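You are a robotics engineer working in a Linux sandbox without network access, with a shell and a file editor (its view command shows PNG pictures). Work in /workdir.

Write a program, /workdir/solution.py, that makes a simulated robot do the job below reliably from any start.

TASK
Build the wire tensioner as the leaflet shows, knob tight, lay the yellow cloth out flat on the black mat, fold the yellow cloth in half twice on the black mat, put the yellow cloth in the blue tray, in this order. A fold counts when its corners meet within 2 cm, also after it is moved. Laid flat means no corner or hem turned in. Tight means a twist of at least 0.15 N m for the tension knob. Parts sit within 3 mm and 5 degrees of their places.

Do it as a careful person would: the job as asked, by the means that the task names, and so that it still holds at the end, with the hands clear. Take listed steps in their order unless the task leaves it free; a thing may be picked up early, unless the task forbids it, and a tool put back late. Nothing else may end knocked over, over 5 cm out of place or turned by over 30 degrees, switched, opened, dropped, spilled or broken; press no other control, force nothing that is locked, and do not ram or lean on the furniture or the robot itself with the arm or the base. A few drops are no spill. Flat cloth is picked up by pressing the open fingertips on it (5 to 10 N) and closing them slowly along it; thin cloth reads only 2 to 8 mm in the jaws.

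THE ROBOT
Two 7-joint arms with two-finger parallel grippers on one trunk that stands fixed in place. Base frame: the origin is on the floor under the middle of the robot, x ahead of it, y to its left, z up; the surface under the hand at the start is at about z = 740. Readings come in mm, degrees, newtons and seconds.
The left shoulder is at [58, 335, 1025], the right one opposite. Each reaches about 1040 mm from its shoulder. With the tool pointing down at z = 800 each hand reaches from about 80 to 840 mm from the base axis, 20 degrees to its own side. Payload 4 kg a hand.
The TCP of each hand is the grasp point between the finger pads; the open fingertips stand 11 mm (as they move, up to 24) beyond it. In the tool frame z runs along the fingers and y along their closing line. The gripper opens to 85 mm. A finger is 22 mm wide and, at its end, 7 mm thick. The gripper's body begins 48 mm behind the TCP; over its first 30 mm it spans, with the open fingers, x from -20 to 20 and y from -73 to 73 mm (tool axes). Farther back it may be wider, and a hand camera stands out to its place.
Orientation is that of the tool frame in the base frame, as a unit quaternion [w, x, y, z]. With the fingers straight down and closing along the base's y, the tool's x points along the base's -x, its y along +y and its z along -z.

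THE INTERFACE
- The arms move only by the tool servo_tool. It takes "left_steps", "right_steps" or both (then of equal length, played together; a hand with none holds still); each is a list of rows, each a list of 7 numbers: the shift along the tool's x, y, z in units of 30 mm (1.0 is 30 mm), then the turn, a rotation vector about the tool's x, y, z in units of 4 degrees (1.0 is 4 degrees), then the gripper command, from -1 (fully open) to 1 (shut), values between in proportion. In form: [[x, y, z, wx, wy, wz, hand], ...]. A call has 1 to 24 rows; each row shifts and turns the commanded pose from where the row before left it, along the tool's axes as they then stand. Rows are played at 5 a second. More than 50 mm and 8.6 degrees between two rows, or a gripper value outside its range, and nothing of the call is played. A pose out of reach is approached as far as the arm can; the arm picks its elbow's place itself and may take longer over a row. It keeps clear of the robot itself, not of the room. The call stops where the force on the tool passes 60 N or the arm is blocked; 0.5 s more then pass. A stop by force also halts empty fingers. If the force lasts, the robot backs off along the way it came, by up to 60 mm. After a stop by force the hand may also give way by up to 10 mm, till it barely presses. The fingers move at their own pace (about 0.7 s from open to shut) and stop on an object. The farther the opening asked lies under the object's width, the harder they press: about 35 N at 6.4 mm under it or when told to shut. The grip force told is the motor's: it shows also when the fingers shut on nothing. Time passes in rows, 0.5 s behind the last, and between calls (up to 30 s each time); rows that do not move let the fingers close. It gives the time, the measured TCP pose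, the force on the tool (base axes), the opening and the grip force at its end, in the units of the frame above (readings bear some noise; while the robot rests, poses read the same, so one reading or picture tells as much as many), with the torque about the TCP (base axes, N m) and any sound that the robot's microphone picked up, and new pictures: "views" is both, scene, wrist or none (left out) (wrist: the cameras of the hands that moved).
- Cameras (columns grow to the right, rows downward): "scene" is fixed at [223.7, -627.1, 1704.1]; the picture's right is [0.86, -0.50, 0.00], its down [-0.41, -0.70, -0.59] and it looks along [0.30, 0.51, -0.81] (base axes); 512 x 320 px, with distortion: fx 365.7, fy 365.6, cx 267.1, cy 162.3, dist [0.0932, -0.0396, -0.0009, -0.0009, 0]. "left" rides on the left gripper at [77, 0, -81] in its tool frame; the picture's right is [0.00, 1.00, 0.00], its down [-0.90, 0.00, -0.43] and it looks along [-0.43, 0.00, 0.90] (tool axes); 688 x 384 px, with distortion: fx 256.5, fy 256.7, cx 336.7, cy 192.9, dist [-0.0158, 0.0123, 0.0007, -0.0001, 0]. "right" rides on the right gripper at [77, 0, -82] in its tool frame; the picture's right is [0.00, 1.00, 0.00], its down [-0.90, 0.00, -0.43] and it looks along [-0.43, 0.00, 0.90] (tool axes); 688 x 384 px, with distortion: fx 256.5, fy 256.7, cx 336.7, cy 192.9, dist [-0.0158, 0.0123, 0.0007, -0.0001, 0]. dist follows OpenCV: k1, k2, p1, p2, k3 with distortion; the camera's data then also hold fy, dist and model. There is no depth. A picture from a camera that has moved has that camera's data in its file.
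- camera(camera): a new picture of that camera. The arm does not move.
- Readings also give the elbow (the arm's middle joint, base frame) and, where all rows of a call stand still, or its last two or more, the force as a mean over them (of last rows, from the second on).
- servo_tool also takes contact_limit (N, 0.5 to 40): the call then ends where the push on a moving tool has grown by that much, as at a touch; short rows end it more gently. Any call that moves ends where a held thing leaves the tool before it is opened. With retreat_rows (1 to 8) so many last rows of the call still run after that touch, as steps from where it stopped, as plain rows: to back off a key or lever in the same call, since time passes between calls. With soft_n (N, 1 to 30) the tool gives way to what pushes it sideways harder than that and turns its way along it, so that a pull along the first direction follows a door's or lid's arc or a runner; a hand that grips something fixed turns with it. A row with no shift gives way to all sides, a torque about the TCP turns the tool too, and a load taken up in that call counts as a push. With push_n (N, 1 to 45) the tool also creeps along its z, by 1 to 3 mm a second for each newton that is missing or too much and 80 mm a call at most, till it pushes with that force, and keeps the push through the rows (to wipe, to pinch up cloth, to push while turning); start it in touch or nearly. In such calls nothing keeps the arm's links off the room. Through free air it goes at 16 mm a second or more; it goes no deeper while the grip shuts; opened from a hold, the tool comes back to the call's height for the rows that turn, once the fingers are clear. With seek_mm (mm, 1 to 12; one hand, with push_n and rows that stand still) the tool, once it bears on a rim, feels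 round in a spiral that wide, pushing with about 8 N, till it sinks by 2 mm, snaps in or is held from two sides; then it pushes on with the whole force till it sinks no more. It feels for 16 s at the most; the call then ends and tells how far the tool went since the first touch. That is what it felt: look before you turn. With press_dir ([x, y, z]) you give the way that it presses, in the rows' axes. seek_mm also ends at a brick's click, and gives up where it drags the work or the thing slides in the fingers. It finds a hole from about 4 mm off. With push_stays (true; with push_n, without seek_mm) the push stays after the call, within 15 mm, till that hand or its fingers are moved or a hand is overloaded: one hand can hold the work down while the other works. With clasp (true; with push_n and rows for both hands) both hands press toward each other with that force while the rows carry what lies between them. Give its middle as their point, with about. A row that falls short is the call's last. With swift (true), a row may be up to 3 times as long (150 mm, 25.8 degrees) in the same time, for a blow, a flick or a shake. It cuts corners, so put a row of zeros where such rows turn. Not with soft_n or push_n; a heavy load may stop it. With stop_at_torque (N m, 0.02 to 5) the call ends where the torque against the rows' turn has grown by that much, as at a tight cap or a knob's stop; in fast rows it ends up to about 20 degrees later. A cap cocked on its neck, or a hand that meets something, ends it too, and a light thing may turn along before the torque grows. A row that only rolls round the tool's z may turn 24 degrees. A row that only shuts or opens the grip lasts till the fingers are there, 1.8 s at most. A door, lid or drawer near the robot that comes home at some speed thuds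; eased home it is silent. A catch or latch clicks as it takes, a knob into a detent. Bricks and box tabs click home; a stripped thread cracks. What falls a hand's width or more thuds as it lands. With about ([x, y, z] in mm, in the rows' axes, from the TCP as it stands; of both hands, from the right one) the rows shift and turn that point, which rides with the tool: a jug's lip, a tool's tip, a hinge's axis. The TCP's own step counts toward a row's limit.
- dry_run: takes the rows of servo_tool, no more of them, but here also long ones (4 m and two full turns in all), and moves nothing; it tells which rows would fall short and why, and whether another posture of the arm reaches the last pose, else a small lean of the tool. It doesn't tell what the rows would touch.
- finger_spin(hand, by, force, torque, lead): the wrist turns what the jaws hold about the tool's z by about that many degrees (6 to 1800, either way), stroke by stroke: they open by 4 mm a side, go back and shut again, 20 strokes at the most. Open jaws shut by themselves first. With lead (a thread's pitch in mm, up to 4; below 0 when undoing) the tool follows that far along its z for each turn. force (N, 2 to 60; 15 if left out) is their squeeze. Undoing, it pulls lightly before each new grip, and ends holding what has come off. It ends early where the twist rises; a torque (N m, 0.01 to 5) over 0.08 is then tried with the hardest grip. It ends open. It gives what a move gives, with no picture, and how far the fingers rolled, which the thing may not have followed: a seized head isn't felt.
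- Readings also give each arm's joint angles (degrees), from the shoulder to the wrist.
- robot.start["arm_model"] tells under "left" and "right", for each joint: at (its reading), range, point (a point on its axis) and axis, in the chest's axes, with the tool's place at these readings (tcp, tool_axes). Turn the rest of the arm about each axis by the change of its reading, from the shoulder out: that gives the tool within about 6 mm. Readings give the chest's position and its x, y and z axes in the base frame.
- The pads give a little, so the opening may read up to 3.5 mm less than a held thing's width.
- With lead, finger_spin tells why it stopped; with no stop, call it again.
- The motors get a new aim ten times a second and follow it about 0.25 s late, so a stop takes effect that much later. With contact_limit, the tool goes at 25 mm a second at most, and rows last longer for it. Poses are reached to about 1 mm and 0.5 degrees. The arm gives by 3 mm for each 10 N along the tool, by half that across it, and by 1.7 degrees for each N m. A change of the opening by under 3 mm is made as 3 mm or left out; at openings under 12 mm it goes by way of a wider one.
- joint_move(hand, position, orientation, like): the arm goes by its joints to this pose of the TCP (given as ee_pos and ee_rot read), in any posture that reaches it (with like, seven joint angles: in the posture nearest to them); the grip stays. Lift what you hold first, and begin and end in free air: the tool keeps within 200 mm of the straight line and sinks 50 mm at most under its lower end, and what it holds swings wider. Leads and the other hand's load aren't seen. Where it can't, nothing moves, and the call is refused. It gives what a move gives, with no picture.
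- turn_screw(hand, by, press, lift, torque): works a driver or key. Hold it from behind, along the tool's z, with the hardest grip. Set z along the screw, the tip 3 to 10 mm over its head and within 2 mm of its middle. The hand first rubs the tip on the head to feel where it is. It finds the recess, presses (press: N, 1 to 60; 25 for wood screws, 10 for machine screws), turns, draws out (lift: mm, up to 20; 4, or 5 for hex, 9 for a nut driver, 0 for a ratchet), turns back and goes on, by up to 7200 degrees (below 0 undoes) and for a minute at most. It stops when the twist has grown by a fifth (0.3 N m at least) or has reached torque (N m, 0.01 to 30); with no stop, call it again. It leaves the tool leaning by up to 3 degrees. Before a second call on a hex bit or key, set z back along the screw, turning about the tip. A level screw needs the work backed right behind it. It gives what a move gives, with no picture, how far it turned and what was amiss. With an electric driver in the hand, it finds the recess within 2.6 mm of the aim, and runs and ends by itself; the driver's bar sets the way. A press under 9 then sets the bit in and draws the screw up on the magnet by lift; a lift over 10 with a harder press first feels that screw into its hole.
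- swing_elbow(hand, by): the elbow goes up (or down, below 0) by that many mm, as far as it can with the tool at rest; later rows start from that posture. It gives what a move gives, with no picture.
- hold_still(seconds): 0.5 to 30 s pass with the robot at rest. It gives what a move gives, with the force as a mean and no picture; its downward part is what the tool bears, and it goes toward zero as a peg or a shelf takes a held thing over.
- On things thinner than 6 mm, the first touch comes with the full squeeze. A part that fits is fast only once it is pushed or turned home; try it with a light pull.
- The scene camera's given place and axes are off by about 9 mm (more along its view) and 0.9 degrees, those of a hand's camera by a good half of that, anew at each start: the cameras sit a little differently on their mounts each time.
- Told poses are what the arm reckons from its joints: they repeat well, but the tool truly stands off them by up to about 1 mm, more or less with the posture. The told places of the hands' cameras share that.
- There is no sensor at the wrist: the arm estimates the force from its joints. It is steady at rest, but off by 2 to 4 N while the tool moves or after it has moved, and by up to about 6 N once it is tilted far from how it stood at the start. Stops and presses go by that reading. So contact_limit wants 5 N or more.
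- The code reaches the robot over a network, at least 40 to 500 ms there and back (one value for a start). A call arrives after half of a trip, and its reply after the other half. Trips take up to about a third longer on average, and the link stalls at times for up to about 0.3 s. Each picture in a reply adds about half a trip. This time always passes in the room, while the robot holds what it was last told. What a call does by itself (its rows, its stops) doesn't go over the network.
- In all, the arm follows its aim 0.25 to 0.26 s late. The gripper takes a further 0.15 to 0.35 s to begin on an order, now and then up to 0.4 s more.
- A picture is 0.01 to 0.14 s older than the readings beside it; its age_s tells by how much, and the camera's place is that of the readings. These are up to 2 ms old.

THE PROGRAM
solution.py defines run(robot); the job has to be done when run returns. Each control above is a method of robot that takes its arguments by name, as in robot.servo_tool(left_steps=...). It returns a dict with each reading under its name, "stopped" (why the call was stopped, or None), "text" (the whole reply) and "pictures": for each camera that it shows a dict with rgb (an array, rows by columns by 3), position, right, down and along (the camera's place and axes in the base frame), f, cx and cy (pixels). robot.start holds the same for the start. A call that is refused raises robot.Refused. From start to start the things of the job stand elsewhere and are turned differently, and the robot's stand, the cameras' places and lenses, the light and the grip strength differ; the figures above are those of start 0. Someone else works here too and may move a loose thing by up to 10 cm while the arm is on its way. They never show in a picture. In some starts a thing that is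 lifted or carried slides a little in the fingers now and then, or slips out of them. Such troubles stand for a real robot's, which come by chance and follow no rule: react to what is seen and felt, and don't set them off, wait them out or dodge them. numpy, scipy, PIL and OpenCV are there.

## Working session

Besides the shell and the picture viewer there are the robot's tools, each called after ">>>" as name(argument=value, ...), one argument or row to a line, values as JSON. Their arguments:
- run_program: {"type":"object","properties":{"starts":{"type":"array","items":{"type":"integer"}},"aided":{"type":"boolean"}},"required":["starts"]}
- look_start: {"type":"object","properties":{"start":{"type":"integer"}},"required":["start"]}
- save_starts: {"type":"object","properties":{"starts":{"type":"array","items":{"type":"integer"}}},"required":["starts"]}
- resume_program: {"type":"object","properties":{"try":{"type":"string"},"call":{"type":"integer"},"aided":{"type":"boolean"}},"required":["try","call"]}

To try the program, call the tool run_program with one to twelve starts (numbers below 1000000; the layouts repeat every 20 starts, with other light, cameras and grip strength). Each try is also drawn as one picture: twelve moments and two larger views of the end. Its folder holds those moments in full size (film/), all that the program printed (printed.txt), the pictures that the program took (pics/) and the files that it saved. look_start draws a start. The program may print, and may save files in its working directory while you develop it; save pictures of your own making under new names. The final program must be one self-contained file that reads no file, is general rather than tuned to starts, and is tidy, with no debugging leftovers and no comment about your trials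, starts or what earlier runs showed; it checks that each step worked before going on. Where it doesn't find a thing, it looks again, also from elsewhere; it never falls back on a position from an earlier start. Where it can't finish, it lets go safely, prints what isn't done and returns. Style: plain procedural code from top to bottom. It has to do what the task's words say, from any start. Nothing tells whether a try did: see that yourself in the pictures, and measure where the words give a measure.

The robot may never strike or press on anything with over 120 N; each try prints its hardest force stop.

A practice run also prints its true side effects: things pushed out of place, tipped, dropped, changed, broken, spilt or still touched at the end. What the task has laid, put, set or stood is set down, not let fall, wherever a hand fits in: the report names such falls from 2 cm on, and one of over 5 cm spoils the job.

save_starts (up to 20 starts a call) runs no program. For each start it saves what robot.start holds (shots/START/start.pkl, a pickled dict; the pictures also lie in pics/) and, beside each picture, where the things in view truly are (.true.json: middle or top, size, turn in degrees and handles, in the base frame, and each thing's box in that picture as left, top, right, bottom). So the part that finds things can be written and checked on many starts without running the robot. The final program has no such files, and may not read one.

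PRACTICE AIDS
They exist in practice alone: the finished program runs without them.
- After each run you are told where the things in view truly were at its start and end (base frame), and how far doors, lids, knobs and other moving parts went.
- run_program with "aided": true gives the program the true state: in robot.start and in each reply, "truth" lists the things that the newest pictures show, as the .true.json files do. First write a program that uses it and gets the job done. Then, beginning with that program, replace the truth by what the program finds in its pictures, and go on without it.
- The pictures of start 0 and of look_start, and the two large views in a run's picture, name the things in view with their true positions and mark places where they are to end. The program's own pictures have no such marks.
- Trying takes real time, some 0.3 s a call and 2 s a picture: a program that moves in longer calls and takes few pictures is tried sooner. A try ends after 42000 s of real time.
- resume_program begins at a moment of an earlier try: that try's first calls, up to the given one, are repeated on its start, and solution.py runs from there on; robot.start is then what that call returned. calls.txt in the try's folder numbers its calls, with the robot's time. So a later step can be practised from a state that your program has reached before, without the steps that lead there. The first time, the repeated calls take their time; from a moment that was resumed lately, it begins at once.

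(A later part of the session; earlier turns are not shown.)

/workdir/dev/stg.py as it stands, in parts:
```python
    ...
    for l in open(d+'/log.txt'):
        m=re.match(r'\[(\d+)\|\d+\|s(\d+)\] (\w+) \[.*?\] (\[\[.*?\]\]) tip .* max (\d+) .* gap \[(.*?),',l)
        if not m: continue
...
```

>>> run_program(
  starts=[100,101,102,103,104,105,106,107,108,109,110,111],
  aided=true,
)

```text
start 100: the program ran to its end; ended at 1899 s after 912 calls; force stops 0; side effects: none; picture: runs/105_start100/film.png
truly, at the start (base frame, mm): tensioner foot middle [398.0, -181.0, 791.0], turned -71.0 degrees; pressure disc middle [688.0, -153.0, 744.0], turned 79.0 degrees; felt pad middle [470.0, -303.0, 745.0], turned 131.0 degrees; felt pad middle [611.0, -285.0, 745.0], turned 156.0 degrees; pressure disc middle [634.0, -407.0, 744.0], turned 159.0 degrees; buffer sleeve middle [743.0, -267.0, 751.0], turned 164.0 degrees; thrust collar middle [453.0, -411.0, 744.0], turned 44.0 degrees; tension knob middle [607.0, -191.0, 748.0], turned -126.0 degrees; yellow cloth middle [811.0, 379.0, 760.0], its own corners [[813.0, 460.0, 781.0], [708.0, 413.0, 745.0], [788.0, 282.0, 776.0], [894.0, 334.0, 745.0]], 25% lying open; black mat top [545.0, 100.0, 742.0], turned -90.0 degrees; tray top [470.0, 471.0, 744.0], turned -89.0 degrees; blue tray middle [470.0, 471.0, 752.0], turned -89.0 degrees
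truly, at the end (base frame, mm): tensioner foot middle [399.0, -181.0, 791.0], turned -71.0 degrees; pressure disc middle [399.0, -181.0, 794.0], turned 155.0 degrees; tension knob middle [399.0, -181.0, 837.0], turned -158.0 degrees; yellow cloth middle [473.0, 480.0, 750.0], its own corners [[415.0, 387.0, 750.0], [417.0, 394.0, 745.0], [411.0, 395.0, 753.0], [410.0, 391.0, 752.0]], 27% lying open; black mat top [545.0, 100.0, 742.0], turned -90.0 degrees; tray top [470.0, 470.0, 744.0], turned -89.0 degrees; blue tray middle [470.0, 470.0, 752.0], turned -89.0 degrees

start 101: the program ran to its end; ended at 911 s after 491 calls; force stops 0; side effects: none; picture: runs/105_start101/film.png
truly, at the start (base frame, mm): tensioner foot middle [402.0, -233.0, 791.0], turned -157.0 degrees; pressure disc middle [393.0, -350.0, 744.0], turned 137.0 degrees; felt pad middle [288.0, -354.0, 745.0], turned 46.0 degrees; felt pad middle [550.0, -394.0, 745.0], turned 79.0 degrees; pressure disc middle [550.0, -464.0, 744.0], turned 156.0 degrees; buffer sleeve middle [527.0, -237.0, 751.0], turned 157.0 degrees; thrust collar middle [288.0, -413.0, 744.0], turned -134.0 degrees; tension knob middle [431.0, -470.0, 748.0], turned 67.0 degrees; yellow cloth middle [593.0, 425.0, 760.0], its own corners [[636.0, 494.0, 781.0], [523.0, 507.0, 745.0], [524.0, 354.0, 776.0], [641.0, 344.0, 745.0]], 24% lying open; black mat top [445.0, 50.0, 742.0], turned -90.0 degrees; tray top [377.0, 417.0, 744.0], turned -89.0 degrees; white tub middle [592.0, 426.0, 760.0], turned -90.0 degrees; tensioner leaflet middle [781.0, -292.0, 873.0], turned -92.0 degrees; blue tray middle [377.0, 417.0, 752.0], turned -89.0 degrees
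truly, at the end (base frame, mm): tensioner foot middle [401.0, -235.0, 791.0], turned -157.0 degrees; pressure disc middle [401.0, -235.0, 766.0], turned 141.0 degrees; pressure disc middle [401.0, -235.0, 794.0], turned 158.0 degrees; tension knob middle [401.0, -235.0, 837.0], turned 28.0 degrees; yellow cloth middle [387.0, 430.0, 752.0], its own corners [[325.0, 348.0, 753.0], [323.0, 351.0, 750.0], [321.0, 342.0, 750.0], [326.0, 343.0, 745.0]], 26% lying open; black mat top [445.0, 50.0, 742.0], turned -90.0 degrees; tray top [377.0, 417.0, 744.0], turned -89.0 degrees; blue tray middle [377.0, 417.0, 752.0], turned -89.0 degrees; white tub middle [592.0, 426.0, 760.0], turned -91.0 degrees

start 102: the program ran to its end; ended at 1133 s after 565 calls; force stops 0; side effects: none; picture: runs/105_start102/film.png
truly, at the start (base frame, mm): tensioner foot middle [730.0, -352.0, 791.0], turned -84.0 degrees; pressure disc middle [565.0, -306.0, 744.0], turned -170.0 degrees; felt pad middle [549.0, -450.0, 745.0], turned -151.0 degrees; felt pad middle [720.0, -216.0, 745.0], turned -149.0 degrees; pressure disc middle [447.0, -293.0, 744.0], turned -89.0 degrees; buffer sleeve middle [615.0, -361.0, 751.0], turned -172.0 degrees; thrust collar middle [632.0, -200.0, 744.0], turned -26.0 degrees; tension knob middle [371.0, -294.0, 748.0], turned -21.0 degrees; yellow cloth middle [722.0, 377.0, 760.0], its own corners [[750.0, 453.0, 781.0], [636.0, 443.0, 745.0], [669.0, 293.0, 776.0], [785.0, 308.0, 745.0]], 25% lying open; black mat top [545.0, 50.0, 742.0], turned -90.0 degrees; tray top [473.0, 447.0, 744.0], turned -84.0 degrees
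truly, at the end (base frame, mm): tensioner foot middle [698.0, -442.0, 791.0], turned -85.0 degrees; pressure disc middle [698.0, -442.0, 766.0], turned -176.0 degrees; felt pad middle [698.0, -442.0, 785.0], turned -158.0 degrees; felt pad middle [698.0, -442.0, 775.0], turned -163.0 degrees; pressure disc middle [698.0, -442.0, 794.0], turned -95.0 degrees; buffer sleeve middle [698.0, -442.0, 809.0], turned 172.0 degrees; thrust collar middle [698.0, -442.0, 824.0], turned -32.0 degrees; tension knob middle [698.0, -442.0, 837.0], turned -60.0 degrees; yellow cloth middle [476.0, 445.0, 751.0], its own corners [[430.0, 356.0, 751.0], [426.0, 358.0, 754.0], [421.0, 355.0, 745.0], [419.0, 353.0, 745.0]], 27% lying open; black mat top [545.0, 50.0, 742.0], turned -90.0 degrees; blue tray middle [472.0, 445.0, 752.0], turned -84.0 degrees

start 103: the program ran to its end; ended at 524 s after 451 calls; force stops 0; side effects: none; picture: runs/105_start103/film.png
truly, at the start (base frame, mm): tensioner foot middle [490.0, -413.0, 791.0], turned -176.0 degrees; pressure disc middle [415.0, -210.0, 744.0], turned -37.0 degrees; felt pad middle [583.0, -259.0, 745.0], turned -68.0 degrees; felt pad middle [514.0, -241.0, 745.0], turned 12.0 degrees; pressure disc middle [647.0, -254.0, 744.0], turned 130.0 degrees; buffer sleeve middle [655.0, -356.0, 751.0], turned -46.0 degrees; thrust collar middle [652.0, -477.0, 744.0], turned 154.0 degrees; tension knob middle [749.0, -205.0, 748.0], turned -91.0 degrees; yellow cloth middle [859.0, 369.0, 760.0], its own corners [[889.0, 444.0, 781.0], [775.0, 437.0, 745.0], [804.0, 286.0, 776.0], [921.0, 298.0, 745.0]], 24% lying open; black mat top [595.0, 50.0, 742.0], turned -90.0 degrees; tray top [522.0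, 398.0, 744.0], turned -91.0 degrees; blue tray middle [522.0, 398.0, 752.0], turned -91.0 degrees
truly, at the end (base frame, mm): tensioner foot middle [489.0, -413.0, 791.0], turned -176.0 degrees; pressure disc middle [415.0, -210.0, 744.0], turned -37.0 degrees; felt pad middle [489.0, -414.0, 775.0], turned -61.0 degrees; felt pad middle [595.0, -9.0, 747.0], turned 53.0 degrees; pressure disc middle [489.0, -413.0, 766.0], turned 141.0 degrees; buffer sleeve middle [655.0, -356.0, 751.0], turned -46.0 degrees; thrust collar middle [652.0, -477.0, 744.0], turned 154.0 degrees; tension knob middle [749.0, -205.0, 748.0], turned -91.0 degrees; yellow cloth middle [859.0, 369.0, 760.0], its own corners [[889.0, 444.0, 781.0], [775.0, 437.0, 745.0], [804.0, 286.0, 776.0], [921.0, 298.0, 745.0]], 24% lying open; black mat top [595.0, 50.0, 742.0], turned -90.0 degrees; tray top [522.0, 398.0, 744.0], turned -91.0 degrees; blue tray middle [522.0, 398.0, 752.0], turned -91.0 degrees
Not done: build the tensioner, lay the cloth out flat, fold the cloth twice, put the cloth in the tray (the felt pad is not on the stud).

start 104: the program ran to its end; ended at 1448 s after 773 calls; force stops 2, the hardest at 128 N; side effects: none; picture: runs/105_start104/film.png
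truly, at the start (base frame, mm): tensioner foot middle [450.0, -151.0, 793.0], turned -47.0 degrees; pressure disc middle [615.0, -355.0, 744.0], turned 159.0 degrees; felt pad middle [322.0, -369.0, 745.0], turned 55.0 degrees; felt pad middle [251.0, -208.0, 745.0], turned -72.0 degrees; pressure disc middle [372.0, -280.0, 744.0], turned -3.0 degrees; buffer sleeve middle [503.0, -319.0, 751.0], turned 49.0 degrees; thrust collar middle [314.0, -231.0, 744.0], turned -3.0 degrees; tension knob middle [620.0, -211.0, 748.0], turned 51.0 degrees; yellow cloth middle [699.0, 408.0, 760.0], its own corners [[774.0, 438.0, 781.0], [691.0, 517.0, 745.0], [601.0, 392.0, 776.0], [690.0, 315.0, 745.0]], 25% lying open; black mat top [445.0, 100.0, 742.0], turned -90.0 degrees; tray top [350.0, 457.0, 744.0], turned -91.0 degrees; white tub middle [699.0, 410.0, 760.0], turned -127.0 degrees; blue tray middle [350.0, 457.0, 752.0], turned -91.0 degrees
truly, at the end (base frame, mm): tensioner foot middle [449.0, -150.0, 793.0], turned -47.0 degrees; pressure disc middle [449.0, -151.0, 795.0], turned 162.0 degrees; felt pad middle [449.0, -150.0, 776.0], turned 58.0 degrees; felt pad middle [449.0, -150.0, 786.0], turned -66.0 degrees; pressure disc middle [449.0, -150.0, 767.0], turned -4.0 degrees; buffer sleeve middle [449.0, -151.0, 810.0], turned 57.0 degrees; tension knob middle [449.0, -151.0, 838.0], turned 21.0 degrees; yellow cloth middle [499.0, 30.0, 748.0], its own corners [[603.0, 22.0, 746.0], [601.0, 20.0, 745.0], [607.0, 4.0, 747.0], [600.0, 10.0, 743.0]], 28% lying open; black mat top [445.0, 100.0, 742.0], turned -90.0 degrees; tray top [350.0, 457.0, 744.0], turned -91.0 degrees; blue tray middle [350.0, 457.0, 752.0], turned -91.0 degrees; white tub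 middle [699.0, 410.0, 760.0], turned -127.0 degrees
Not done: fold the cloth twice, put the cloth in the tray (the cloth's corners did not stay together).

start 105: the program ran to its end; ended at 377 s after 278 calls; force stops 0; side effects: none; picture: runs/105_start105/film.png
truly, at the start (base frame, mm): tensioner foot middle [416.0, -389.0, 791.0], turned -11.0 degrees; pressure disc middle [308.0, -316.0, 744.0], turned -61.0 degrees; felt pad middle [314.0, -499.0, 745.0], turned 151.0 degrees; felt pad middle [328.0, -237.0, 745.0], turned 141.0 degrees; pressure disc middle [483.0, -291.0, 744.0], turned 178.0 degrees; buffer sleeve middle [630.0, -233.0, 751.0], turned -5.0 degrees; thrust collar middle [573.0, -306.0, 744.0], turned -107.0 degrees; tension knob middle [632.0, -436.0, 748.0], turned 125.0 degrees; yellow cloth middle [627.0, 359.0, 760.0], its own corners [[671.0, 427.0, 781.0], [558.0, 443.0, 745.0], [556.0, 290.0, 776.0], [673.0, 278.0, 745.0]], 24% lying open; black mat top [445.0, 0.0, 742.0], turned -90.0 degrees; tray top [366.0, 401.0, 744.0], turned -83.0 degrees; white tub middle [626.0, 360.0, 760.0], turned -91.0 degrees; blue tray middle [366.0, 401.0, 752.0], turned -83.0 degrees
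truly, at the end (base frame, mm): tensioner foot middle [416.0, -389.0, 791.0], turned -11.0 degrees; pressure disc middle [416.0, -389.0, 766.0], turned -58.0 degrees; felt pad middle [416.0, -389.0, 785.0], turned 155.0 degrees; pressure disc middle [417.0, -389.0, 794.0], turned -175.0 degrees; thrust collar middle [573.0, -306.0, 744.0], turned -107.0 degrees; tension knob middle [632.0, -436.0, 748.0], turned 125.0 degrees; yellow cloth middle [627.0, 359.0, 760.0], its own corners [[671.0, 427.0, 781.0], [558.0, 443.0, 745.0], [556.0, 290.0, 776.0], [673.0, 278.0, 745.0]], 24% lying open; black mat top [445.0, 0.0, 742.0], turned -90.0 degrees; tray top [366.0, 401.0, 744.0], turned -83.0 degrees; blue tray middle [366.0, 401.0, 752.0], turned -83.0 degrees; white tub middle [626.0, 360.0, 760.0], turned -91.0 degrees
Not done: build the tensioner, lay the cloth out flat, fold the cloth twice, put the cloth in the tray (the buffer sleeve could not be found and picked up).

start 106: the program ran to its end; ended at 1445 s after 591 calls; force stops 0; side effects: none; picture: runs/105_start106/film.png
truly, at the start (base frame, mm): tensioner foot middle [398.0, -208.0, 791.0], turned -16.0 degrees; pressure disc middle [503.0, -188.0, 744.0], turned 84.0 degrees; felt pad middle [689.0, -308.0, 745.0], turned 39.0 degrees; felt pad middle [696.0, -168.0, 745.0], turned -150.0 degrees; pressure disc middle [487.0, -310.0, 744.0], turned 32.0 degrees; buffer sleeve middle [622.0, -183.0, 751.0], turned 45.0 degrees; thrust collar middle [594.0, -267.0, 744.0], turned -107.0 degrees; tension knob middle [392.0, -325.0, 748.0], turned 127.0 degrees; yellow cloth middle [707.0, 457.0, 760.0], its own corners [[756.0, 522.0, 781.0], [644.0, 546.0, 745.0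], [632.0, 393.0, 776.0], [748.0, 373.0, 745.0]], 24% lying open; black mat top [545.0, 100.0, 742.0], turned -90.0 degrees; tray top [474.0, 465.0, 744.0], turned -96.0 degrees; blue tray middle [474.0, 465.0, 752.0], turned -96.0 degrees
truly, at the end (base frame, mm): tensioner foot middle [398.0, -207.0, 791.0], turned -16.0 degrees; pressure disc middle [398.0, -207.0, 794.0], turned 35.0 degrees; tension knob middle [398.0, -207.0, 837.0], turned 84.0 degrees; yellow cloth middle [550.0, 85.0, 744.0], its own corners [[400.0, 264.0, 743.0], [410.0, -18.0, 743.0], [680.0, -86.0, 746.0], [721.0, 206.0, 743.0]], 98% lying open; black mat top [545.0, 100.0, 742.0], turned -90.0 degrees; blue tray middle [474.0, 465.0, 752.0], turned -96.0 degrees; white tub middle [704.0, 458.0, 760.0], turned -96.0 degrees
Not done: lay the cloth out flat, fold the cloth twice, put the cloth in the tray (the cloth does not lie flat).

start 107: the program ran to its end; ended at 2391 s after 1058 calls; force stops 0; side effects: none; picture: runs/105_start107/film.png
truly, at the start (base frame, mm): tensioner foot middle [486.0, -234.0, 791.0], turned 132.0 degrees; pressure disc middle [556.0, -361.0, 744.0], turned -122.0 degrees; felt pad middle [447.0, -463.0, 745.0], turned -173.0 degrees; felt pad middle [431.0, -367.0, 745.0], turned 151.0 degrees; pressure disc middle [716.0, -202.0, 744.0], turned 176.0 degrees; buffer sleeve middle [775.0, -232.0, 751.0], turned 165.0 degrees; thrust collar middle [585.0, -473.0, 744.0], turned -74.0 degrees; tension knob middle [659.0, -416.0, 748.0], turned 99.0 degrees; yellow cloth middle [771.0, 382.0, 760.0], its own corners [[839.0, 426.0, 781.0], [742.0, 486.0, 745.0], [679.0, 346.0, 776.0], [781.0, 289.0, 745.0]],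 24% lying open; black mat top [595.0, 50.0, 742.0], turned -90.0 degrees; tray top [502.0, 408.0, 744.0], turned -91.0 degrees; blue tray middle [502.0, 408.0, 752.0], turned -91.0 degrees
truly, at the end (base frame, mm): tensioner foot middle [486.0, -234.0, 791.0], turned 132.0 degrees; pressure disc middle [486.0, -234.0, 794.0], turned -130.0 degrees; pressure disc middle [486.0, -234.0, 766.0], turned 176.0 degrees; tension knob middle [486.0, -234.0, 837.0], turned 63.0 degrees; yellow cloth middle [525.0, 51.0, 747.0], its own corners [[445.0, 163.0, 750.0], [654.0, 178.0, 759.0], [640.0, -133.0, 747.0], [433.0, -66.0, 743.0]], 85% lying open; black mat top [595.0, 50.0, 742.0], turned -90.0 degrees; tray top [502.0, 410.0, 744.0], turned -91.0 degrees; blue tray middle [502.0, 410.0, 752.0], turned -91.0 degrees
Not done: lay the cloth out flat, fold the cloth twice, put the cloth in the tray (the cloth does not lie flat).

start 108: the program ran to its end; ended at 1470 s after 801 calls; force stops 0; side effects: tn cloth is still touched; picture: runs/105_start108/film.png
truly, at the start (base frame, mm): tensioner foot middle [299.0, -270.0, 791.0], turned 57.0 degrees; pressure disc middle [535.0, -383.0, 744.0], turned -142.0 degrees; felt pad middle [616.0, -297.0, 745.0], turned -73.0 degrees; felt pad middle [419.0, -187.0, 746.0], turned 84.0 degrees; pressure disc middle [332.0, -376.0, 744.0], turned -38.0 degrees; buffer sleeve middle [493.0, -266.0, 751.0], turned 159.0 degrees; thrust collar middle [358.0, -438.0, 744.0], turned 125.0 degrees; tension knob middle [493.0, -190.0, 748.0], turned 89.0 degrees; yellow cloth middle [733.0, 326.0, 760.0], its own corners [[756.0, 403.0, 781.0], [643.0, 388.0, 745.0], [684.0, 240.0, 776.0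], [799.0, 260.0, 745.0]], 25% lying open; black mat top [445.0, 50.0, 742.0], turned -90.0 degrees; tray top [369.0, 403.0, 744.0], turned -91.0 degrees; tensioner leaflet middle [791.0, -278.0, 873.0], turned -96.0 degrees; blue tray middle [369.0, 403.0, 752.0], turned -91.0 degrees
truly, at the end (base frame, mm): tensioner foot middle [298.0, -270.0, 791.0], turned 63.0 degrees; pressure disc middle [299.0, -271.0, 794.0], turned -138.0 degrees; felt pad middle [298.0, -270.0, 775.0], turned -70.0 degrees; pressure disc middle [298.0, -270.0, 766.0], turned -48.0 degrees; tension knob middle [298.0, -270.0, 837.0], turned 56.0 degrees; yellow cloth middle [178.0, -52.0, 700.0], its own corners [[204.0, -135.0, 655.0], [225.0, -88.0, 622.0], [149.0, -49.0, 583.0], [114.0, -60.0, 768.0]], 20% lying open; black mat top [445.0, 50.0, 742.0], turned -90.0 degrees; tray top [257.0, 321.0, 746.0], turned -29.0 degrees; blue tray middle [257.0, 321.0, 754.0], turned -29.0 degrees
Not done: lay the cloth out flat, fold the cloth twice, put the cloth in the tray (the yellow cloth could not be picked up).

start 109: the program ran to its end; ended at 1614 s after 680 calls; force stops 0; side effects: none; picture: runs/105_start109/film.png
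truly, at the start (base frame, mm): tensioner foot middle [307.0, -328.0, 793.0], turned -114.0 degrees; pressure disc middle [574.0, -379.0, 744.0], turned -83.0 degrees; felt pad middle [567.0, -441.0, 745.0], turned 128.0 degrees; felt pad middle [344.0, -442.0, 745.0], turned 28.0 degrees; pressure disc middle [482.0, -363.0, 744.0], turned -120.0 degrees; buffer sleeve middle [570.0, -521.0, 751.0], turned -25.0 degrees; thrust collar middle [432.0, -520.0, 744.0], turned 115.0 degrees; tension knob middle [344.0, -547.0, 748.0], turned 75.0 degrees; yellow cloth middle [635.0, 286.0, 760.0], its own corners [[691.0, 345.0, 781.0], [583.0, 381.0, 745.0], [553.0, 231.0, 776.0], [666.0, 198.0, 745.0]], 24% lying open; black mat top [445.0, -50.0, 742.0], turned -90.0 degrees; tray top [368.0, 315.0, 744.0], turned -93.0 degrees; blue tray middle [368.0, 315.0, 752.0], turned -93.0 degrees
truly, at the end (base frame, mm): tensioner foot middle [308.0, -326.0, 793.0], turned -113.0 degrees; pressure disc middle [308.0, -326.0, 767.0], turned -88.0 degrees; pressure disc middle [308.0, -326.0, 795.0], turned -125.0 degrees; tension knob middle [308.0, -327.0, 838.0], turned 35.0 degrees; yellow cloth middle [416.0, -8.0, 748.0], its own corners [[572.0, 151.0, 743.0], [297.0, 154.0, 749.0], [251.0, -141.0, 752.0], [516.0, -142.0, 751.0]], 82% lying open; black mat top [445.0, -50.0, 742.0], turned -90.0 degrees; tray top [368.0, 315.0, 744.0], turned -93.0 degrees; blue tray middle [368.0, 315.0, 752.0], turned -93.0 degrees; white tub middle [634.0, 287.0, 760.0], turned -102.0 degrees
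Not done: lay the cloth out flat, fold the cloth twice, put the cloth in the tray (the cloth does not lie flat).

start 110: the program ran to its end; ended at 942 s after 522 calls; force stops 0; side effects: none; picture: runs/105_start110/film.png
truly, at the start (base frame, mm): tensioner foot middle [468.0, -150.0, 793.0], turned -10.0 degrees; pressure disc middle [525.0, -419.0, 744.0], turned -177.0 degrees; felt pad middle [356.0, -339.0, 745.0], turned 144.0 degrees; felt pad middle [588.0, -216.0, 745.0], turned 177.0 degrees; pressure disc middle [494.0, -319.0, 744.0], turned 139.0 degrees; buffer sleeve middle [736.0, -186.0, 751.0], turned -16.0 degrees; thrust collar middle [748.0, -394.0, 744.0], turned -44.0 degrees; tension knob middle [676.0, -169.0, 748.0], turned -130.0 degrees; yellow cloth middle [824.0, 419.0, 760.0], its own corners [[891.0, 464.0, 781.0], [793.0, 523.0, 745.0], [732.0, 382.0, 776.0], [835.0, 326.0, 745.0]], 24% lying open; black mat top [545.0, 100.0, 742.0], turned -90.0 degrees; tray top [477.0, 448.0, 744.0], turned -89.0 degrees; blue tray middle [477.0, 448.0, 752.0], turned -89.0 degrees
truly, at the end (base frame, mm): tensioner foot middle [469.0, -150.0, 793.0], turned -11.0 degrees; pressure disc middle [470.0, -150.0, 795.0], turned -158.0 degrees; tension knob middle [469.0, -152.0, 838.0], turned -164.0 degrees; yellow cloth middle [486.0, 459.0, 751.0], its own corners [[429.0, 370.0, 745.0], [432.0, 371.0, 747.0], [425.0, 374.0, 749.0], [430.0, 377.0, 750.0]], 26% lying open; black mat top [545.0, 100.0, 742.0], turned -90.0 degrees; tray top [482.0, 450.0, 744.0], turned -88.0 degrees; blue tray middle [482.0, 450.0, 752.0], turned -88.0 degrees

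start 111: the program ran to its end; ended at 1496 s after 736 calls; force stops 0; side effects: none; picture: runs/105_start111/film.png
truly, at the start (base frame, mm): tensioner foot middle [377.0, -185.0, 793.0], turned 1.0 degrees; pressure disc middle [500.0, -486.0, 744.0], turned 14.0 degrees; felt pad middle [464.0, -330.0, 745.0], turned 40.0 degrees; felt pad middle [308.0, -296.0, 745.0], turned -94.0 degrees; pressure disc middle [470.0, -114.0, 746.0], turned 4.0 degrees; buffer sleeve middle [507.0, -191.0, 751.0], turned 63.0 degrees; thrust collar middle [348.0, -447.0, 744.0], turned 102.0 degrees; tension knob middle [540.0, -365.0, 748.0], turned 173.0 degrees; yellow cloth middle [688.0, 352.0, 760.0], its own corners [[736.0, 417.0, 781.0], [624.0, 439.0, 745.0], [613.0, 286.0, 776.0], [730.0, 268.0, 745.0]], 25% lying open; black mat top [445.0, 50.0, 742.0], turned -90.0 degrees; tray top [378.0, 431.0, 744.0], turned -87.0 degrees; blue tray middle [378.0, 431.0, 752.0], turned -87.0 degrees; white tub middle [687.0, 353.0, 760.0], turned -95.0 degrees
truly, at the end (base frame, mm): tension knob middle [377.0, -186.0, 838.0], turned 169.0 degrees; yellow cloth middle [373.0, 153.0, 746.0], its own corners [[499.0, 327.0, 741.0], [302.0, 229.0, 752.0], [250.0, -23.0, 743.0], [534.0, 31.0, 743.0]], 79% lying open; black mat top [445.0, 50.0, 742.0], turned -90.0 degrees; tray top [378.0, 431.0, 744.0], turned -87.0 degrees; blue tray middle [378.0, 431.0, 752.0], turned -87.0 degrees; white tub middle [685.0, 353.0, 760.0], turned -95.0 degrees
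Not done: lay the cloth out flat, fold the cloth twice, put the cloth in the tray (the cloth does not lie flat).
```

```bash
cd /workdir/dev; python3 ep.py 105 | cut -c1-520; for d in ../runs/105*; do echo == $d; grep -E "\] (FOLD1|FOLD2|PAT|TIPS|MET|TRAY|behind|inside|FAIL|no |dip)" $d/log.txt | sed -E 's/tip .* max/max/; s/open [0-9].*//; s/^\[[0-9]+\|[0-9]+\|/[/; s/, /,/g; s/\] (\w+[0-9.]*) \[[0-9,-]*\]/] \1/; s/\],\[/ /g; s/[][]//g' | tr '\n' '|' | sed 's/|s[0-9]* FOLD1/\n&/g'; echo; done | cut -c1-620
```

```text
00 B f f 44 T(0:28) 41 D(0:29,2:20) 56 H(3:60,2:22) 90 R(0:57,1:60) 98 P 100  FLAT 214
00 T 29 T(3:27) T(1:26) T(1:20) T(1:13) T(1:20) T(1:34) 36 H(3:38,0:54) 48 T(1:24) 46 D(1:26,3:22) 48 H(2:59,3:24) 78 R(1:59,2:56) 98  FLAT 337
00 F 28 T(2:191) 23 T(1:134) 28 T(3:99) 31 T(2:26) 38 D(2:27,0:22) 52 H(3:33,0:19) 93 R(2:54,3:61) 97 H(1:61,0:56) 99 P 100  FLAT 325
01 B f f 57 H(0:57,1:59) 32 T(0:51) 38 T(2:41) 48 D(2:43,0:27) 57 H(1:61,0:33) 74 R(1:58,2:54) 98 P 100  FLAT 277
02 B f f 64 H(0:56,1:61) 97 <e3 in27 z0> 100 R(1:58,2:58) 98 P 100  FLAT 246
04 B f f 54 H(0:56,1:60) 99 P 98 P 100 R(3:55,0:54) 98 P 100  FLAT 180
04 F 28 T(3:185) 23 T(1:88) 45 D(2:56,0:26) 63 H(1:58,0:21) 76 R(1:59,2:55) 97 P 100  FLAT 205
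06 B f f f 60 H(0:56,1:59) 98 <e3 in27 z0> 64 H(1:59,2:55) 53 T(0:27) 57 D(0:22,2:24) 54 H(3:1,2:37) 68 H(0:48,1:62) 88 R(1:60,2:57) 88 R(1:63,2:58) 88 R(1:63,2:60) 87 R(1:63,2:58) 89 R(1:65,2:60) 88 R(1:63,2:58) 86 R(1:64,2:58) 87 R(1:62,2:59) 86 T(0:28) 40 D(0:27,2:26) 58 H(3:43,2:54) 81 R(0:57,1:24) 97 <e3 in3 z15> 97 P 100 P  TROUBLE 932
07 B f f 58 H(0:56,1:60) 98 P 100 P 100  FLAT 127
07 F 28 T(3:183) 19 T(2:137) 26 T(2:94) 21 T(3:86) 33 T(0:25) 50 D(0:25,2:28) 53 H(0:35,1:60) 79 R(3:40,2:55) 88 P 91 P 100 R(0:60,1:59) 96 P 100 P 100 <e3 in15 z0> 100 <e3 in3 z0> 100 <e3 in1 z0> 100 R(1:58,2:58) 99 <e3 in12 z0> 74 R(0:60,1:57) 97 P 100  FLAT 796
07 F 28 T(3:176) 22 T(1:15) 22 T(3:155) 23 T(3:116) 42 T(0:25) 38 D(0:32,2:25) 55 H(3:56,2:50) 83 H(0:57,3:34) 83 R(0:56,3:32) 81 H(3:37,2:54) 79 T(2:20) 46 D(2:32,0:31) 54 T(0:26) 50 D(2:31,0:24) 53 T(2:22) 44 D(2:25,0:37) 51 H(2:34,3:17) 53 D(2:36,0:26) 52 T(0:26) 46 D(0:32,2:55) 41 H(3:51,2:31) 66 H(0:47,3:32)  TROUBLE 738
08 B f 63 H(0:56,1:59) 61 D(0:22,2:24) 48 H(1:32,2:32) 76 R(3:58,0:55) 99 <e1 in12 z0> 73 R(3:56,0:54) 98 P 100  FLAT 265
08 T 28 T(1:51) T(1:37) 28 T(1:121) 36 T(3:103) 45 T(0:27) 45 D(0:30,2:27) 45 H(0:30,1:27) 85 R(2:57,3:61) 19 T(2:26) T(2:21) T(2:9) T(2:4) T(2:5) T(2:11) T(2:19) T(2:25)  TROUBLE 539
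09 B f f 52 H(0:58,1:57) 97 <e3 in25 z0> 98 <e3 in18 z0> 63 H(1:60,2:60) 94 <e3 in15 z0> 99 <e3 in14 z0> 98 R(0:57,1:56) 94 <e3 in18 z0> 95 R(2:55,1:59) 91 <e3 in19 z0> 91 R(1:57,0:58) 96 R(2:56,1:57) 98 R(1:55,0:58) 94 R(2:56,1:55) 95 R(1:57,0:58) 94 <e3 in39 z0> 59 T(0:22) 45 D(0:27,2:16) 52 H(3:10,2:16) 89 <e3 in18 z0> 52 D(0:24,2:24) 55 H(3:9,2:26)  TROUBLE 1098
10 B f 53 T(1:25) 63 T(3:22) 51 D(3:24,1:26) 52 H(0:58,1:24) 90 R(3:55,0:53) 98 P 100  FLAT 220
11 B f f 57 T(1:27) 50 D(1:27,3:25) 51 H(2:59,3:26) 96 P 98 P 100 <e1 in10 z5> 100 <e1 in9 z3> 100 P 100 <e1 in11 z4> 100 P 100 R(2:58,3:57) 95 <e1 in10 z4> 82 R(0:57,3:60) 95 <e1 in10 z4> 98 <e1 in11 z2> 100 <e1 in11 z2> 100 R(3:57,2:59) 97 <e1 in12 z4> 100 <e1 in10 z8> 99 <e1 in12 z1> 100 R(0:58,3:59) 94 <e1 in11 z3>  TROUBLE 1075
== ../runs/105_start100
s86 FOLD1 2,1,2 16,-334,4 17,-338,0 max 339 |s89 TIPS4 2,1,2 16,-334,4 17,-338,0 max 339 |s101 FOLD2 1,1,2 -13,17,0 11,6,3 max 27 |s104 TIPS3 1,1,2 -13,17,0 11,6,3 max 27 |s104 MET 27 seen 3.2 with bottom 12.3 covered  8.2 10.1 bottom err -2. -3.|s113 behind0.00 1,2,3 30,-24,-64 -5,-11,-9 max 77 |s118 TRAY 2,3,1 -40,-40,-3 8,12,-3 max 71 |s118 inside 10|s121 PAT41 2,3,1 -40,-40,-3 8,12,-3 max 71 |s121 no pat None|s124 PAT42 2,3,1 -40,-40,-3 8,12,-3 max 71 |s124 no pat None|s127 TIPS38 2,3,1 -40,-40,-3 8,12,-3 max 71 |s127 MET 71 seen 38.9 with bottom 38.9 covered  9.7 11.6 bottom err 21. 25.
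|s165 FOLD1 0,2,5 14,-334,1 5,-340,-1 max 342 |s168 TIPS6 0,2,5 14,-334,1 5,-340,-1 max 342 |s180 FOLD2 2,0,1 1,17,5 -6,18,6 max 20 |s183 PAT21 2,0,1 1,17,5 -6,18,6 max 20 |s186 TIPS3 2,1,3 2,20,3 -5,21,4 max 22 |s186 MET 22 seen 3.3 with bottom 24.1 covered -2.7 23.5 bottom err -3. -4.
|s214 FOLD1 9,4,9 -7,-330,1 -17,-337,0 max 342 |s217 TIPS5 9,4,9 -7,-330,1 -17,-337,0 max 342 |s229 FOLD2 8,6,3 1,6,5 3,3,5 max 11 |s232 TIPS8 8,6,3 1,6,5 3,3,5 max 11 |s232 MET 11 seen 8.1 with bottom 8.1 covered 2.4 6.  bottom err  2. -0.|s241 behind0.00 7,5,7 4,8,6 3,8,7 max 11 |s246 TRAY 7,1,5 4,6,7 0,6,8 max 10 |s246 inside 8|s249 TIPS11 7,1,5 4,6,7 0,6,8 max 10 |s249 MET 10 seen 11.0 with bottom 11.0 covered 3.9 7.5 bottom err  1. -2.|
== ../runs/105_start101
s88 FOLD1 1,9,8 12,-323,22 -14,-338,0 max 348 |s91 TIPS5 1,9,8 12,-323,22 -14,-338,0 max 348 |s103 FOLD2 2,9,6 -6,6,6 -3,5,11 max 13 |s106 TIPS10 2,9,6 -6,6,6 -3,5,11 max 13 |s106 MET 13 seen 10.8 with bottom 10.8 covered 4.5 3.9 bottom err -4.  4.|s115 behind0.00 5,8,4 0,5,1 2,4,5 max 10 |s120 TRAY 2,4,5 -7,5,5 -4,2,8 max 10 |s120 inside 6|s123 TIPS8 2,4,5 -7,5,5 -4,2,8 max 10 |s123 MET 10 seen 8.1 with bottom 8.4 covered 6.  5.4 bottom err -6. -1.|
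== ../runs/105_start102
s105 FOLD1 0,-3,2 19,-338,1 15,-340,0 max 340 |s108 TIPS4 0,-3,2 19,-338,1 15,-340,0 max 340 |s120 FOLD2 -1,-2,2 -9,-7,11 -10,-5,17 max 20 |s123 PAT22 -1,-2,2 -9,-7,11 -10,-5,17 max 20 |s126 TIPS13 0,1,1 -5,-8,7 -7,-4,8 max 12 |s126 MET 12 seen 13.3 with bottom 13.3 covered 1.6 7.6 bottom err -2. -6.|s135 behind0.00 5,2,6 3,-7,8 2,-3,8 max 11 |s140 TRAY 3,1,0 -5,-8,6 -5,-3,9 max 13 |s140 inside 19|s143 TIPS12 3,1,0 -5,-8,6 -5,-3,9 max 13 |s143 MET 13 seen 12.4 with bottom 12.4 covered 3.1 9.1 bottom err -1. -8.|
== ../runs/105_start103

== ../runs/105_start104
s150 FOLD1 2,-5,1 -15,-343,1 -16,-339,0 max 344 |s153 TIPS6 2,-5,1 -15,-343,1 -16,-339,0 max 344 |s165 FOLD2 0,-5,1 -7,12,7 -4,-3,15 max 19 
|s185 FOLD1 1,8,3 13,-330,5 15,-338,2 max 347 |s188 TIPS3 1,8,3 13,-330,5 15,-338,2 max 347 |s200 FOLD2 6,7,4 3,-10,2 5,-11,3 max 18 |s203 TIPS21 6,7,4 3,-10,2 5,-11,3 max 18 |s203 MET 18 seen 21.2 with bottom 21.2 covered 11.6  6.5 bottom err -2.  4.|
== ../runs/105_start105

== ../runs/105_start106

== ../runs/105_start107
s90 FOLD1 -2,-4,2 -23,-344,2 -26,-341,0 max 344 |s93 TIPS5 -2,-4,2 -23,-344,2 -26,-341,0 max 344 |s105 FOLD2 -4,-5,2 -11,17,0 -12,-1,4 max 24 
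|s190 FOLD1 1,-4,1 -24,-338,9 -29,-336,6 max 339 |s193 TIPS4 1,-4,1 -24,-338,9 -29,-336,6 max 339 |s205 FOLD2 0,-3,1 -7,9,1 -18,0,5 max 19 |s208 TIPS19 0,-3,1 -7,9,1 -18,0,5 max 19 |s208 MET 19 seen 19.8 with bottom 19.8 covered  9.8 13.8 bottom err -10.  -5.|
== ../runs/105_start108
s99 FOLD1 7,12,4 -14,-329,4 -19,-331,4 max 344 |s102 TIPS4 7,12,4 -14,-329,4 -19,-331,4 max 344 |s114 FOLD2 8,11,2 0,17,-1 0,16,6 max 17 |s117 TIPS12 8,11,2 0,17,-1 0,16,6 max 17 |s117 MET 17 seen 12.9 with bottom 14.1 covered  4.1 11.5 bottom err 2. 6.|s126 behind0.00 7,10,5 3,25,-3 4,21,2 max 25 |s131 TRAY 5,5,4 1,22,-1 -2,17,3 max 22 |s131 inside 18|s134 TIPS21 5,5,4 1,22,-1 -2,17,3 max 22 |s134 MET 22 seen 21.5 with bottom 21.5 covered  5.6 13.  bottom err -4.  7.|
== ../runs/105_start109

== ../runs/105_start110
s102 FOLD1 1,2,1 -19,-338,1 -22,-340,0 max 342 |s105 TIPS3 1,2,1 -19,-338,1 -22,-340,0 max 342 |s117 FOLD2 1,-1,1 -4,3,3 -8,-4,5 max 10 |s120 TIPS12 1,-1,1 -4,3,3 -8,-4,5 max 10 |s120 MET 10 seen 12.0 with bottom 12.0 covered 2.6 7.6 bottom err -2. -5.|s129 behind0.00 1,0,3 0,4,2 -3,-2,2 max 7 |s134 TRAY -2,-3,2 -3,5,4 -7,1,5 max 9 |s134 inside 19|s137 TIPS10 -2,-3,2 -3,5,4 -7,1,5 max 9 |s137 MET 9 seen 10.0 with bottom 10.0 covered 4.1 9.1 bottom err -5. -7.|
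== ../runs/105_start111
s98 no room for ear|
```

```bash
cd /workdir/dev; ls; wc -l p?_*.py; cat mk.sh go.sh bs.sh lq.sh lg.sh; cat c35.py; cat cl.py
```

```text
bs.sh
c1.py
c10.py
c11.py
c12.py
c13.py
c14.py
c15.py
c16.py
c17.py
c18.py
c19.py
c2.py
c20.py
c21.py
c22.py
c23.py
c24.py
c25.py
c26.py
c27.py
c28.py
c29.py
c3.py
c30.py
c31.py
c32.py
c33.py
c34.py
c35.py
c36.py
c37.py
c38.py
c39.py
c4.py
c40.py
c41.py
c42.py
c43.py
c5.py
c6.py
c7.py
c8.py
c9.py
cl.py
cm.py
cr.py
cu.py
cv.py
cz.py
dbg.py
e1.py
e2.py
e3.py
e4.py
e5.py
e6.py
e7.py
e8.py
e9.py
ear.py
ed.py
endpics.py
ep.py
er.py
et.py
f2pics.py
first.py
full.py
fv.py
go.sh
grip.py
ih.py
last.sh
layouts.pkl
lg.sh
lib0.py
lq.sh
mk.sh
mont.py
mv.py
oc.py
off.py
old
outl.pkl
p1_core.py
p2_survey.py
p3_parts.py
p4_tensioner.py
p5_cloth.py
p6_handling.py
p7_fold.py
p8_job.py
pk.py
rep.py
room.py
sh.py
shd.py
sm.py
st.py
state.py
state_packets.py
stg.py
stg2.py
stk.py
strip.py
t1.py
t_cloth.py
t_parts.py
t_tips.py
tr.py
trays.py
tv.py
v.py
vw.py
vw2.py
zc.py
zk.py
zs.py
   388 p1_core.py
   152 p2_survey.py
   158 p3_parts.py
   392 p4_tensioner.py
   145 p5_cloth.py
   542 p6_handling.py
   448 p7_fold.py
    82 p8_job.py
  2307 total
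#!/bin/bash
cd /workdir/dev; cat p[0-9]*.py dbg.py "$@" > ../solution.py; python3 -m py_compile ../solution.py; date
#!/bin/bash
# go.sh cN.py 'python line'
cd /workdir/dev; echo "$2" > v.py; ./mk.sh cl.py state.py $1 v.py
#!/bin/bash
# bs.sh RUN: batch summary
for d in /workdir/runs/$1*; do echo "== $(basename $d)"; grep -E "\] (BUILT|FLAT|FOLD1|FOLD2|TRAY|FAIL|TROUBLE|DONE|SET ASIDE|nip|no dip|dip stopped|no slide|MET|shear)" $d/log.txt | sed 's/tip \[\[[^]]*\], \[[^]]*\]\] //; s/open .*//' | cut -c1-130; done
#!/bin/bash
for r in "$@"; do for d in /workdir/runs/$r*; do echo "== $(basename $d)"; /workdir/dev/lg.sh $(basename $d) 260 | grep -v -E "tray \{|\] V " | sed 's/^\[[0-9]*|[0-9]*|/[/; s/open [0-9.]* //' | cut -c1-190; done; done
#!/bin/bash
sed 's/np.float64//g; s/np.True_/T/g; s/array//g; s/\(\.[0-9][0-9]\)[0-9]*/\1/g; s/the force on the tool changed.*got/TOUCH/; s/  */ /g' /workdir/runs/$1/log.txt | cut -c1-${2:-400}
ROUNDS, ATTEMPTS = 22, 3
def variant(robot):
    return int(abs(robot.start["left_ee_pos"][0] * 10 + robot.start["right_ee_pos"][1] * 10))
def tlog(tag):
    c = tcloth()
    if c: log(tag, c[0].round().astype(int).tolist(), c[1], c[2], [round(arm[h]["gap"], 1) for h in HANDS])
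def apart():
    c = tcloth()[0]; d = lambda i, j: round(float(np.linalg.norm(c[i] - c[j])))
    return {"03": d(0, 3), "12": d(1, 2), "01": d(0, 1), "max": max(d(i, j) for i in range(4) for j in range(i))}
def tsee(tag, cam="right"):
    truth_of(bot.camera(camera=cam)); tlog(tag)
def flatness():
    c, share, top = tcloth(); s = np.linalg.norm(np.roll(c, -1, 0) - c, axis=1)
    return "open %.2f top %.0f short" % (share, top - 742), (np.array([300, 340, 300, 340]) - s).round().astype(int).tolist()
def both(tag):
    for hand in HANDS: shoot(hand, tag)
def tshear():
    c = tcloth()[0][:, :2]; q = c - c.mean(0); c = c[[int(np.argmax(q @ k)) for k in ((-1, -1), (1, -1), (1, 1), (-1, 1))]]
    return shear_of(np.roll(c, int(distance(c[0], c[1]) > distance(c[1], c[2])), 0))
def closeups(corner, out, tag, views=((15, 150, 10), (85, 140, 20))):
    arm["left"]["grip"] = -1.0
    for n, (off, h, back) in enumerate(views):
        yaw = wrist_yaws("left", corner, out + 180, 360.0)
        if not yaw: continue
        pose = viewing_pose(corner + off * heading(out), world["table"] + h, yaw[0], back)
        if not reaches("left", pose) or room_for_hand(pose[:2], pose[3], 85, [], [(world["leaflet"], -35)]) < 8: log("no closeup", n); continue
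        travel("left", pose, over_stud(), step=48, within=15); shoot("left", tag + "_d%d" % n)
def peek(tag, outline):
    if outline is None: return log(tag, None)
    if tag == "FOLD1" and tcloth(): name_layers(outline)
    DBG["holder"] = "left"
    tlayers(tag, None)
def tbottom(bottom, hems):
    return (hems @ (bottom - tcloth()[0][DBG["order"][0]])[:2]).round()
def tlayers(tag, cam):
    if cam: shoot(cam, tag)
    if not tcloth(): return
    c = tcloth()[0]
    if "order" not in DBG: return tlog(tag)
    c = c[DBG["order"]]; far = heading(DBG["far"]); R = np.array([[*far, 0], [far[1], -far[0], 0], [0, 0, 1]]); f = lambda v: (v @ R.T).round().astype(int).tolist()
    h = DBG.get("holder", "left"); tip = arm[h]["pose"][:3] + 24.3 * axes_of(arm[h]["pose"])[:, 2]
    log(tag, c[0].round().astype(int).tolist(), f(c[1:] - c[0]), "tip", f(c[2:] - tip), "max", apart()["max"], "open", tcloth()[1], "top", tcloth()[2], "gap", [round(arm[h]["gap"], 1) for h in HANDS])
def name_layers(outline):
    c = tcloth()[0]; o = np.argsort(c[:, 1]); a, b = sorted(o[:2], key=lambda i: c[i, 2])
    near = lambda i: min(o[2:], key=lambda j: (abs(i - j) == 2))
    DBG["order"] = [a, b, near(b), near(a)]; k = corners_of(outline); DBG["far"] = bearing(k[1] - k[0]); DBG["holder"] = "left"
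def tear(tag, k, end, outward, missing):
    if not tcloth(): return log(tag, k, round(missing, 1))
    t = tcloth()[0]; j = int(np.argmin([distance(end, q) for q in t]))
    if j % 2 or missing > 5: log(tag, k, "own", j, "missing %.1f in %.0f z %.0f" % (missing, (end - t[j, :2]) @ outward, t[j, 2] - 743))
```

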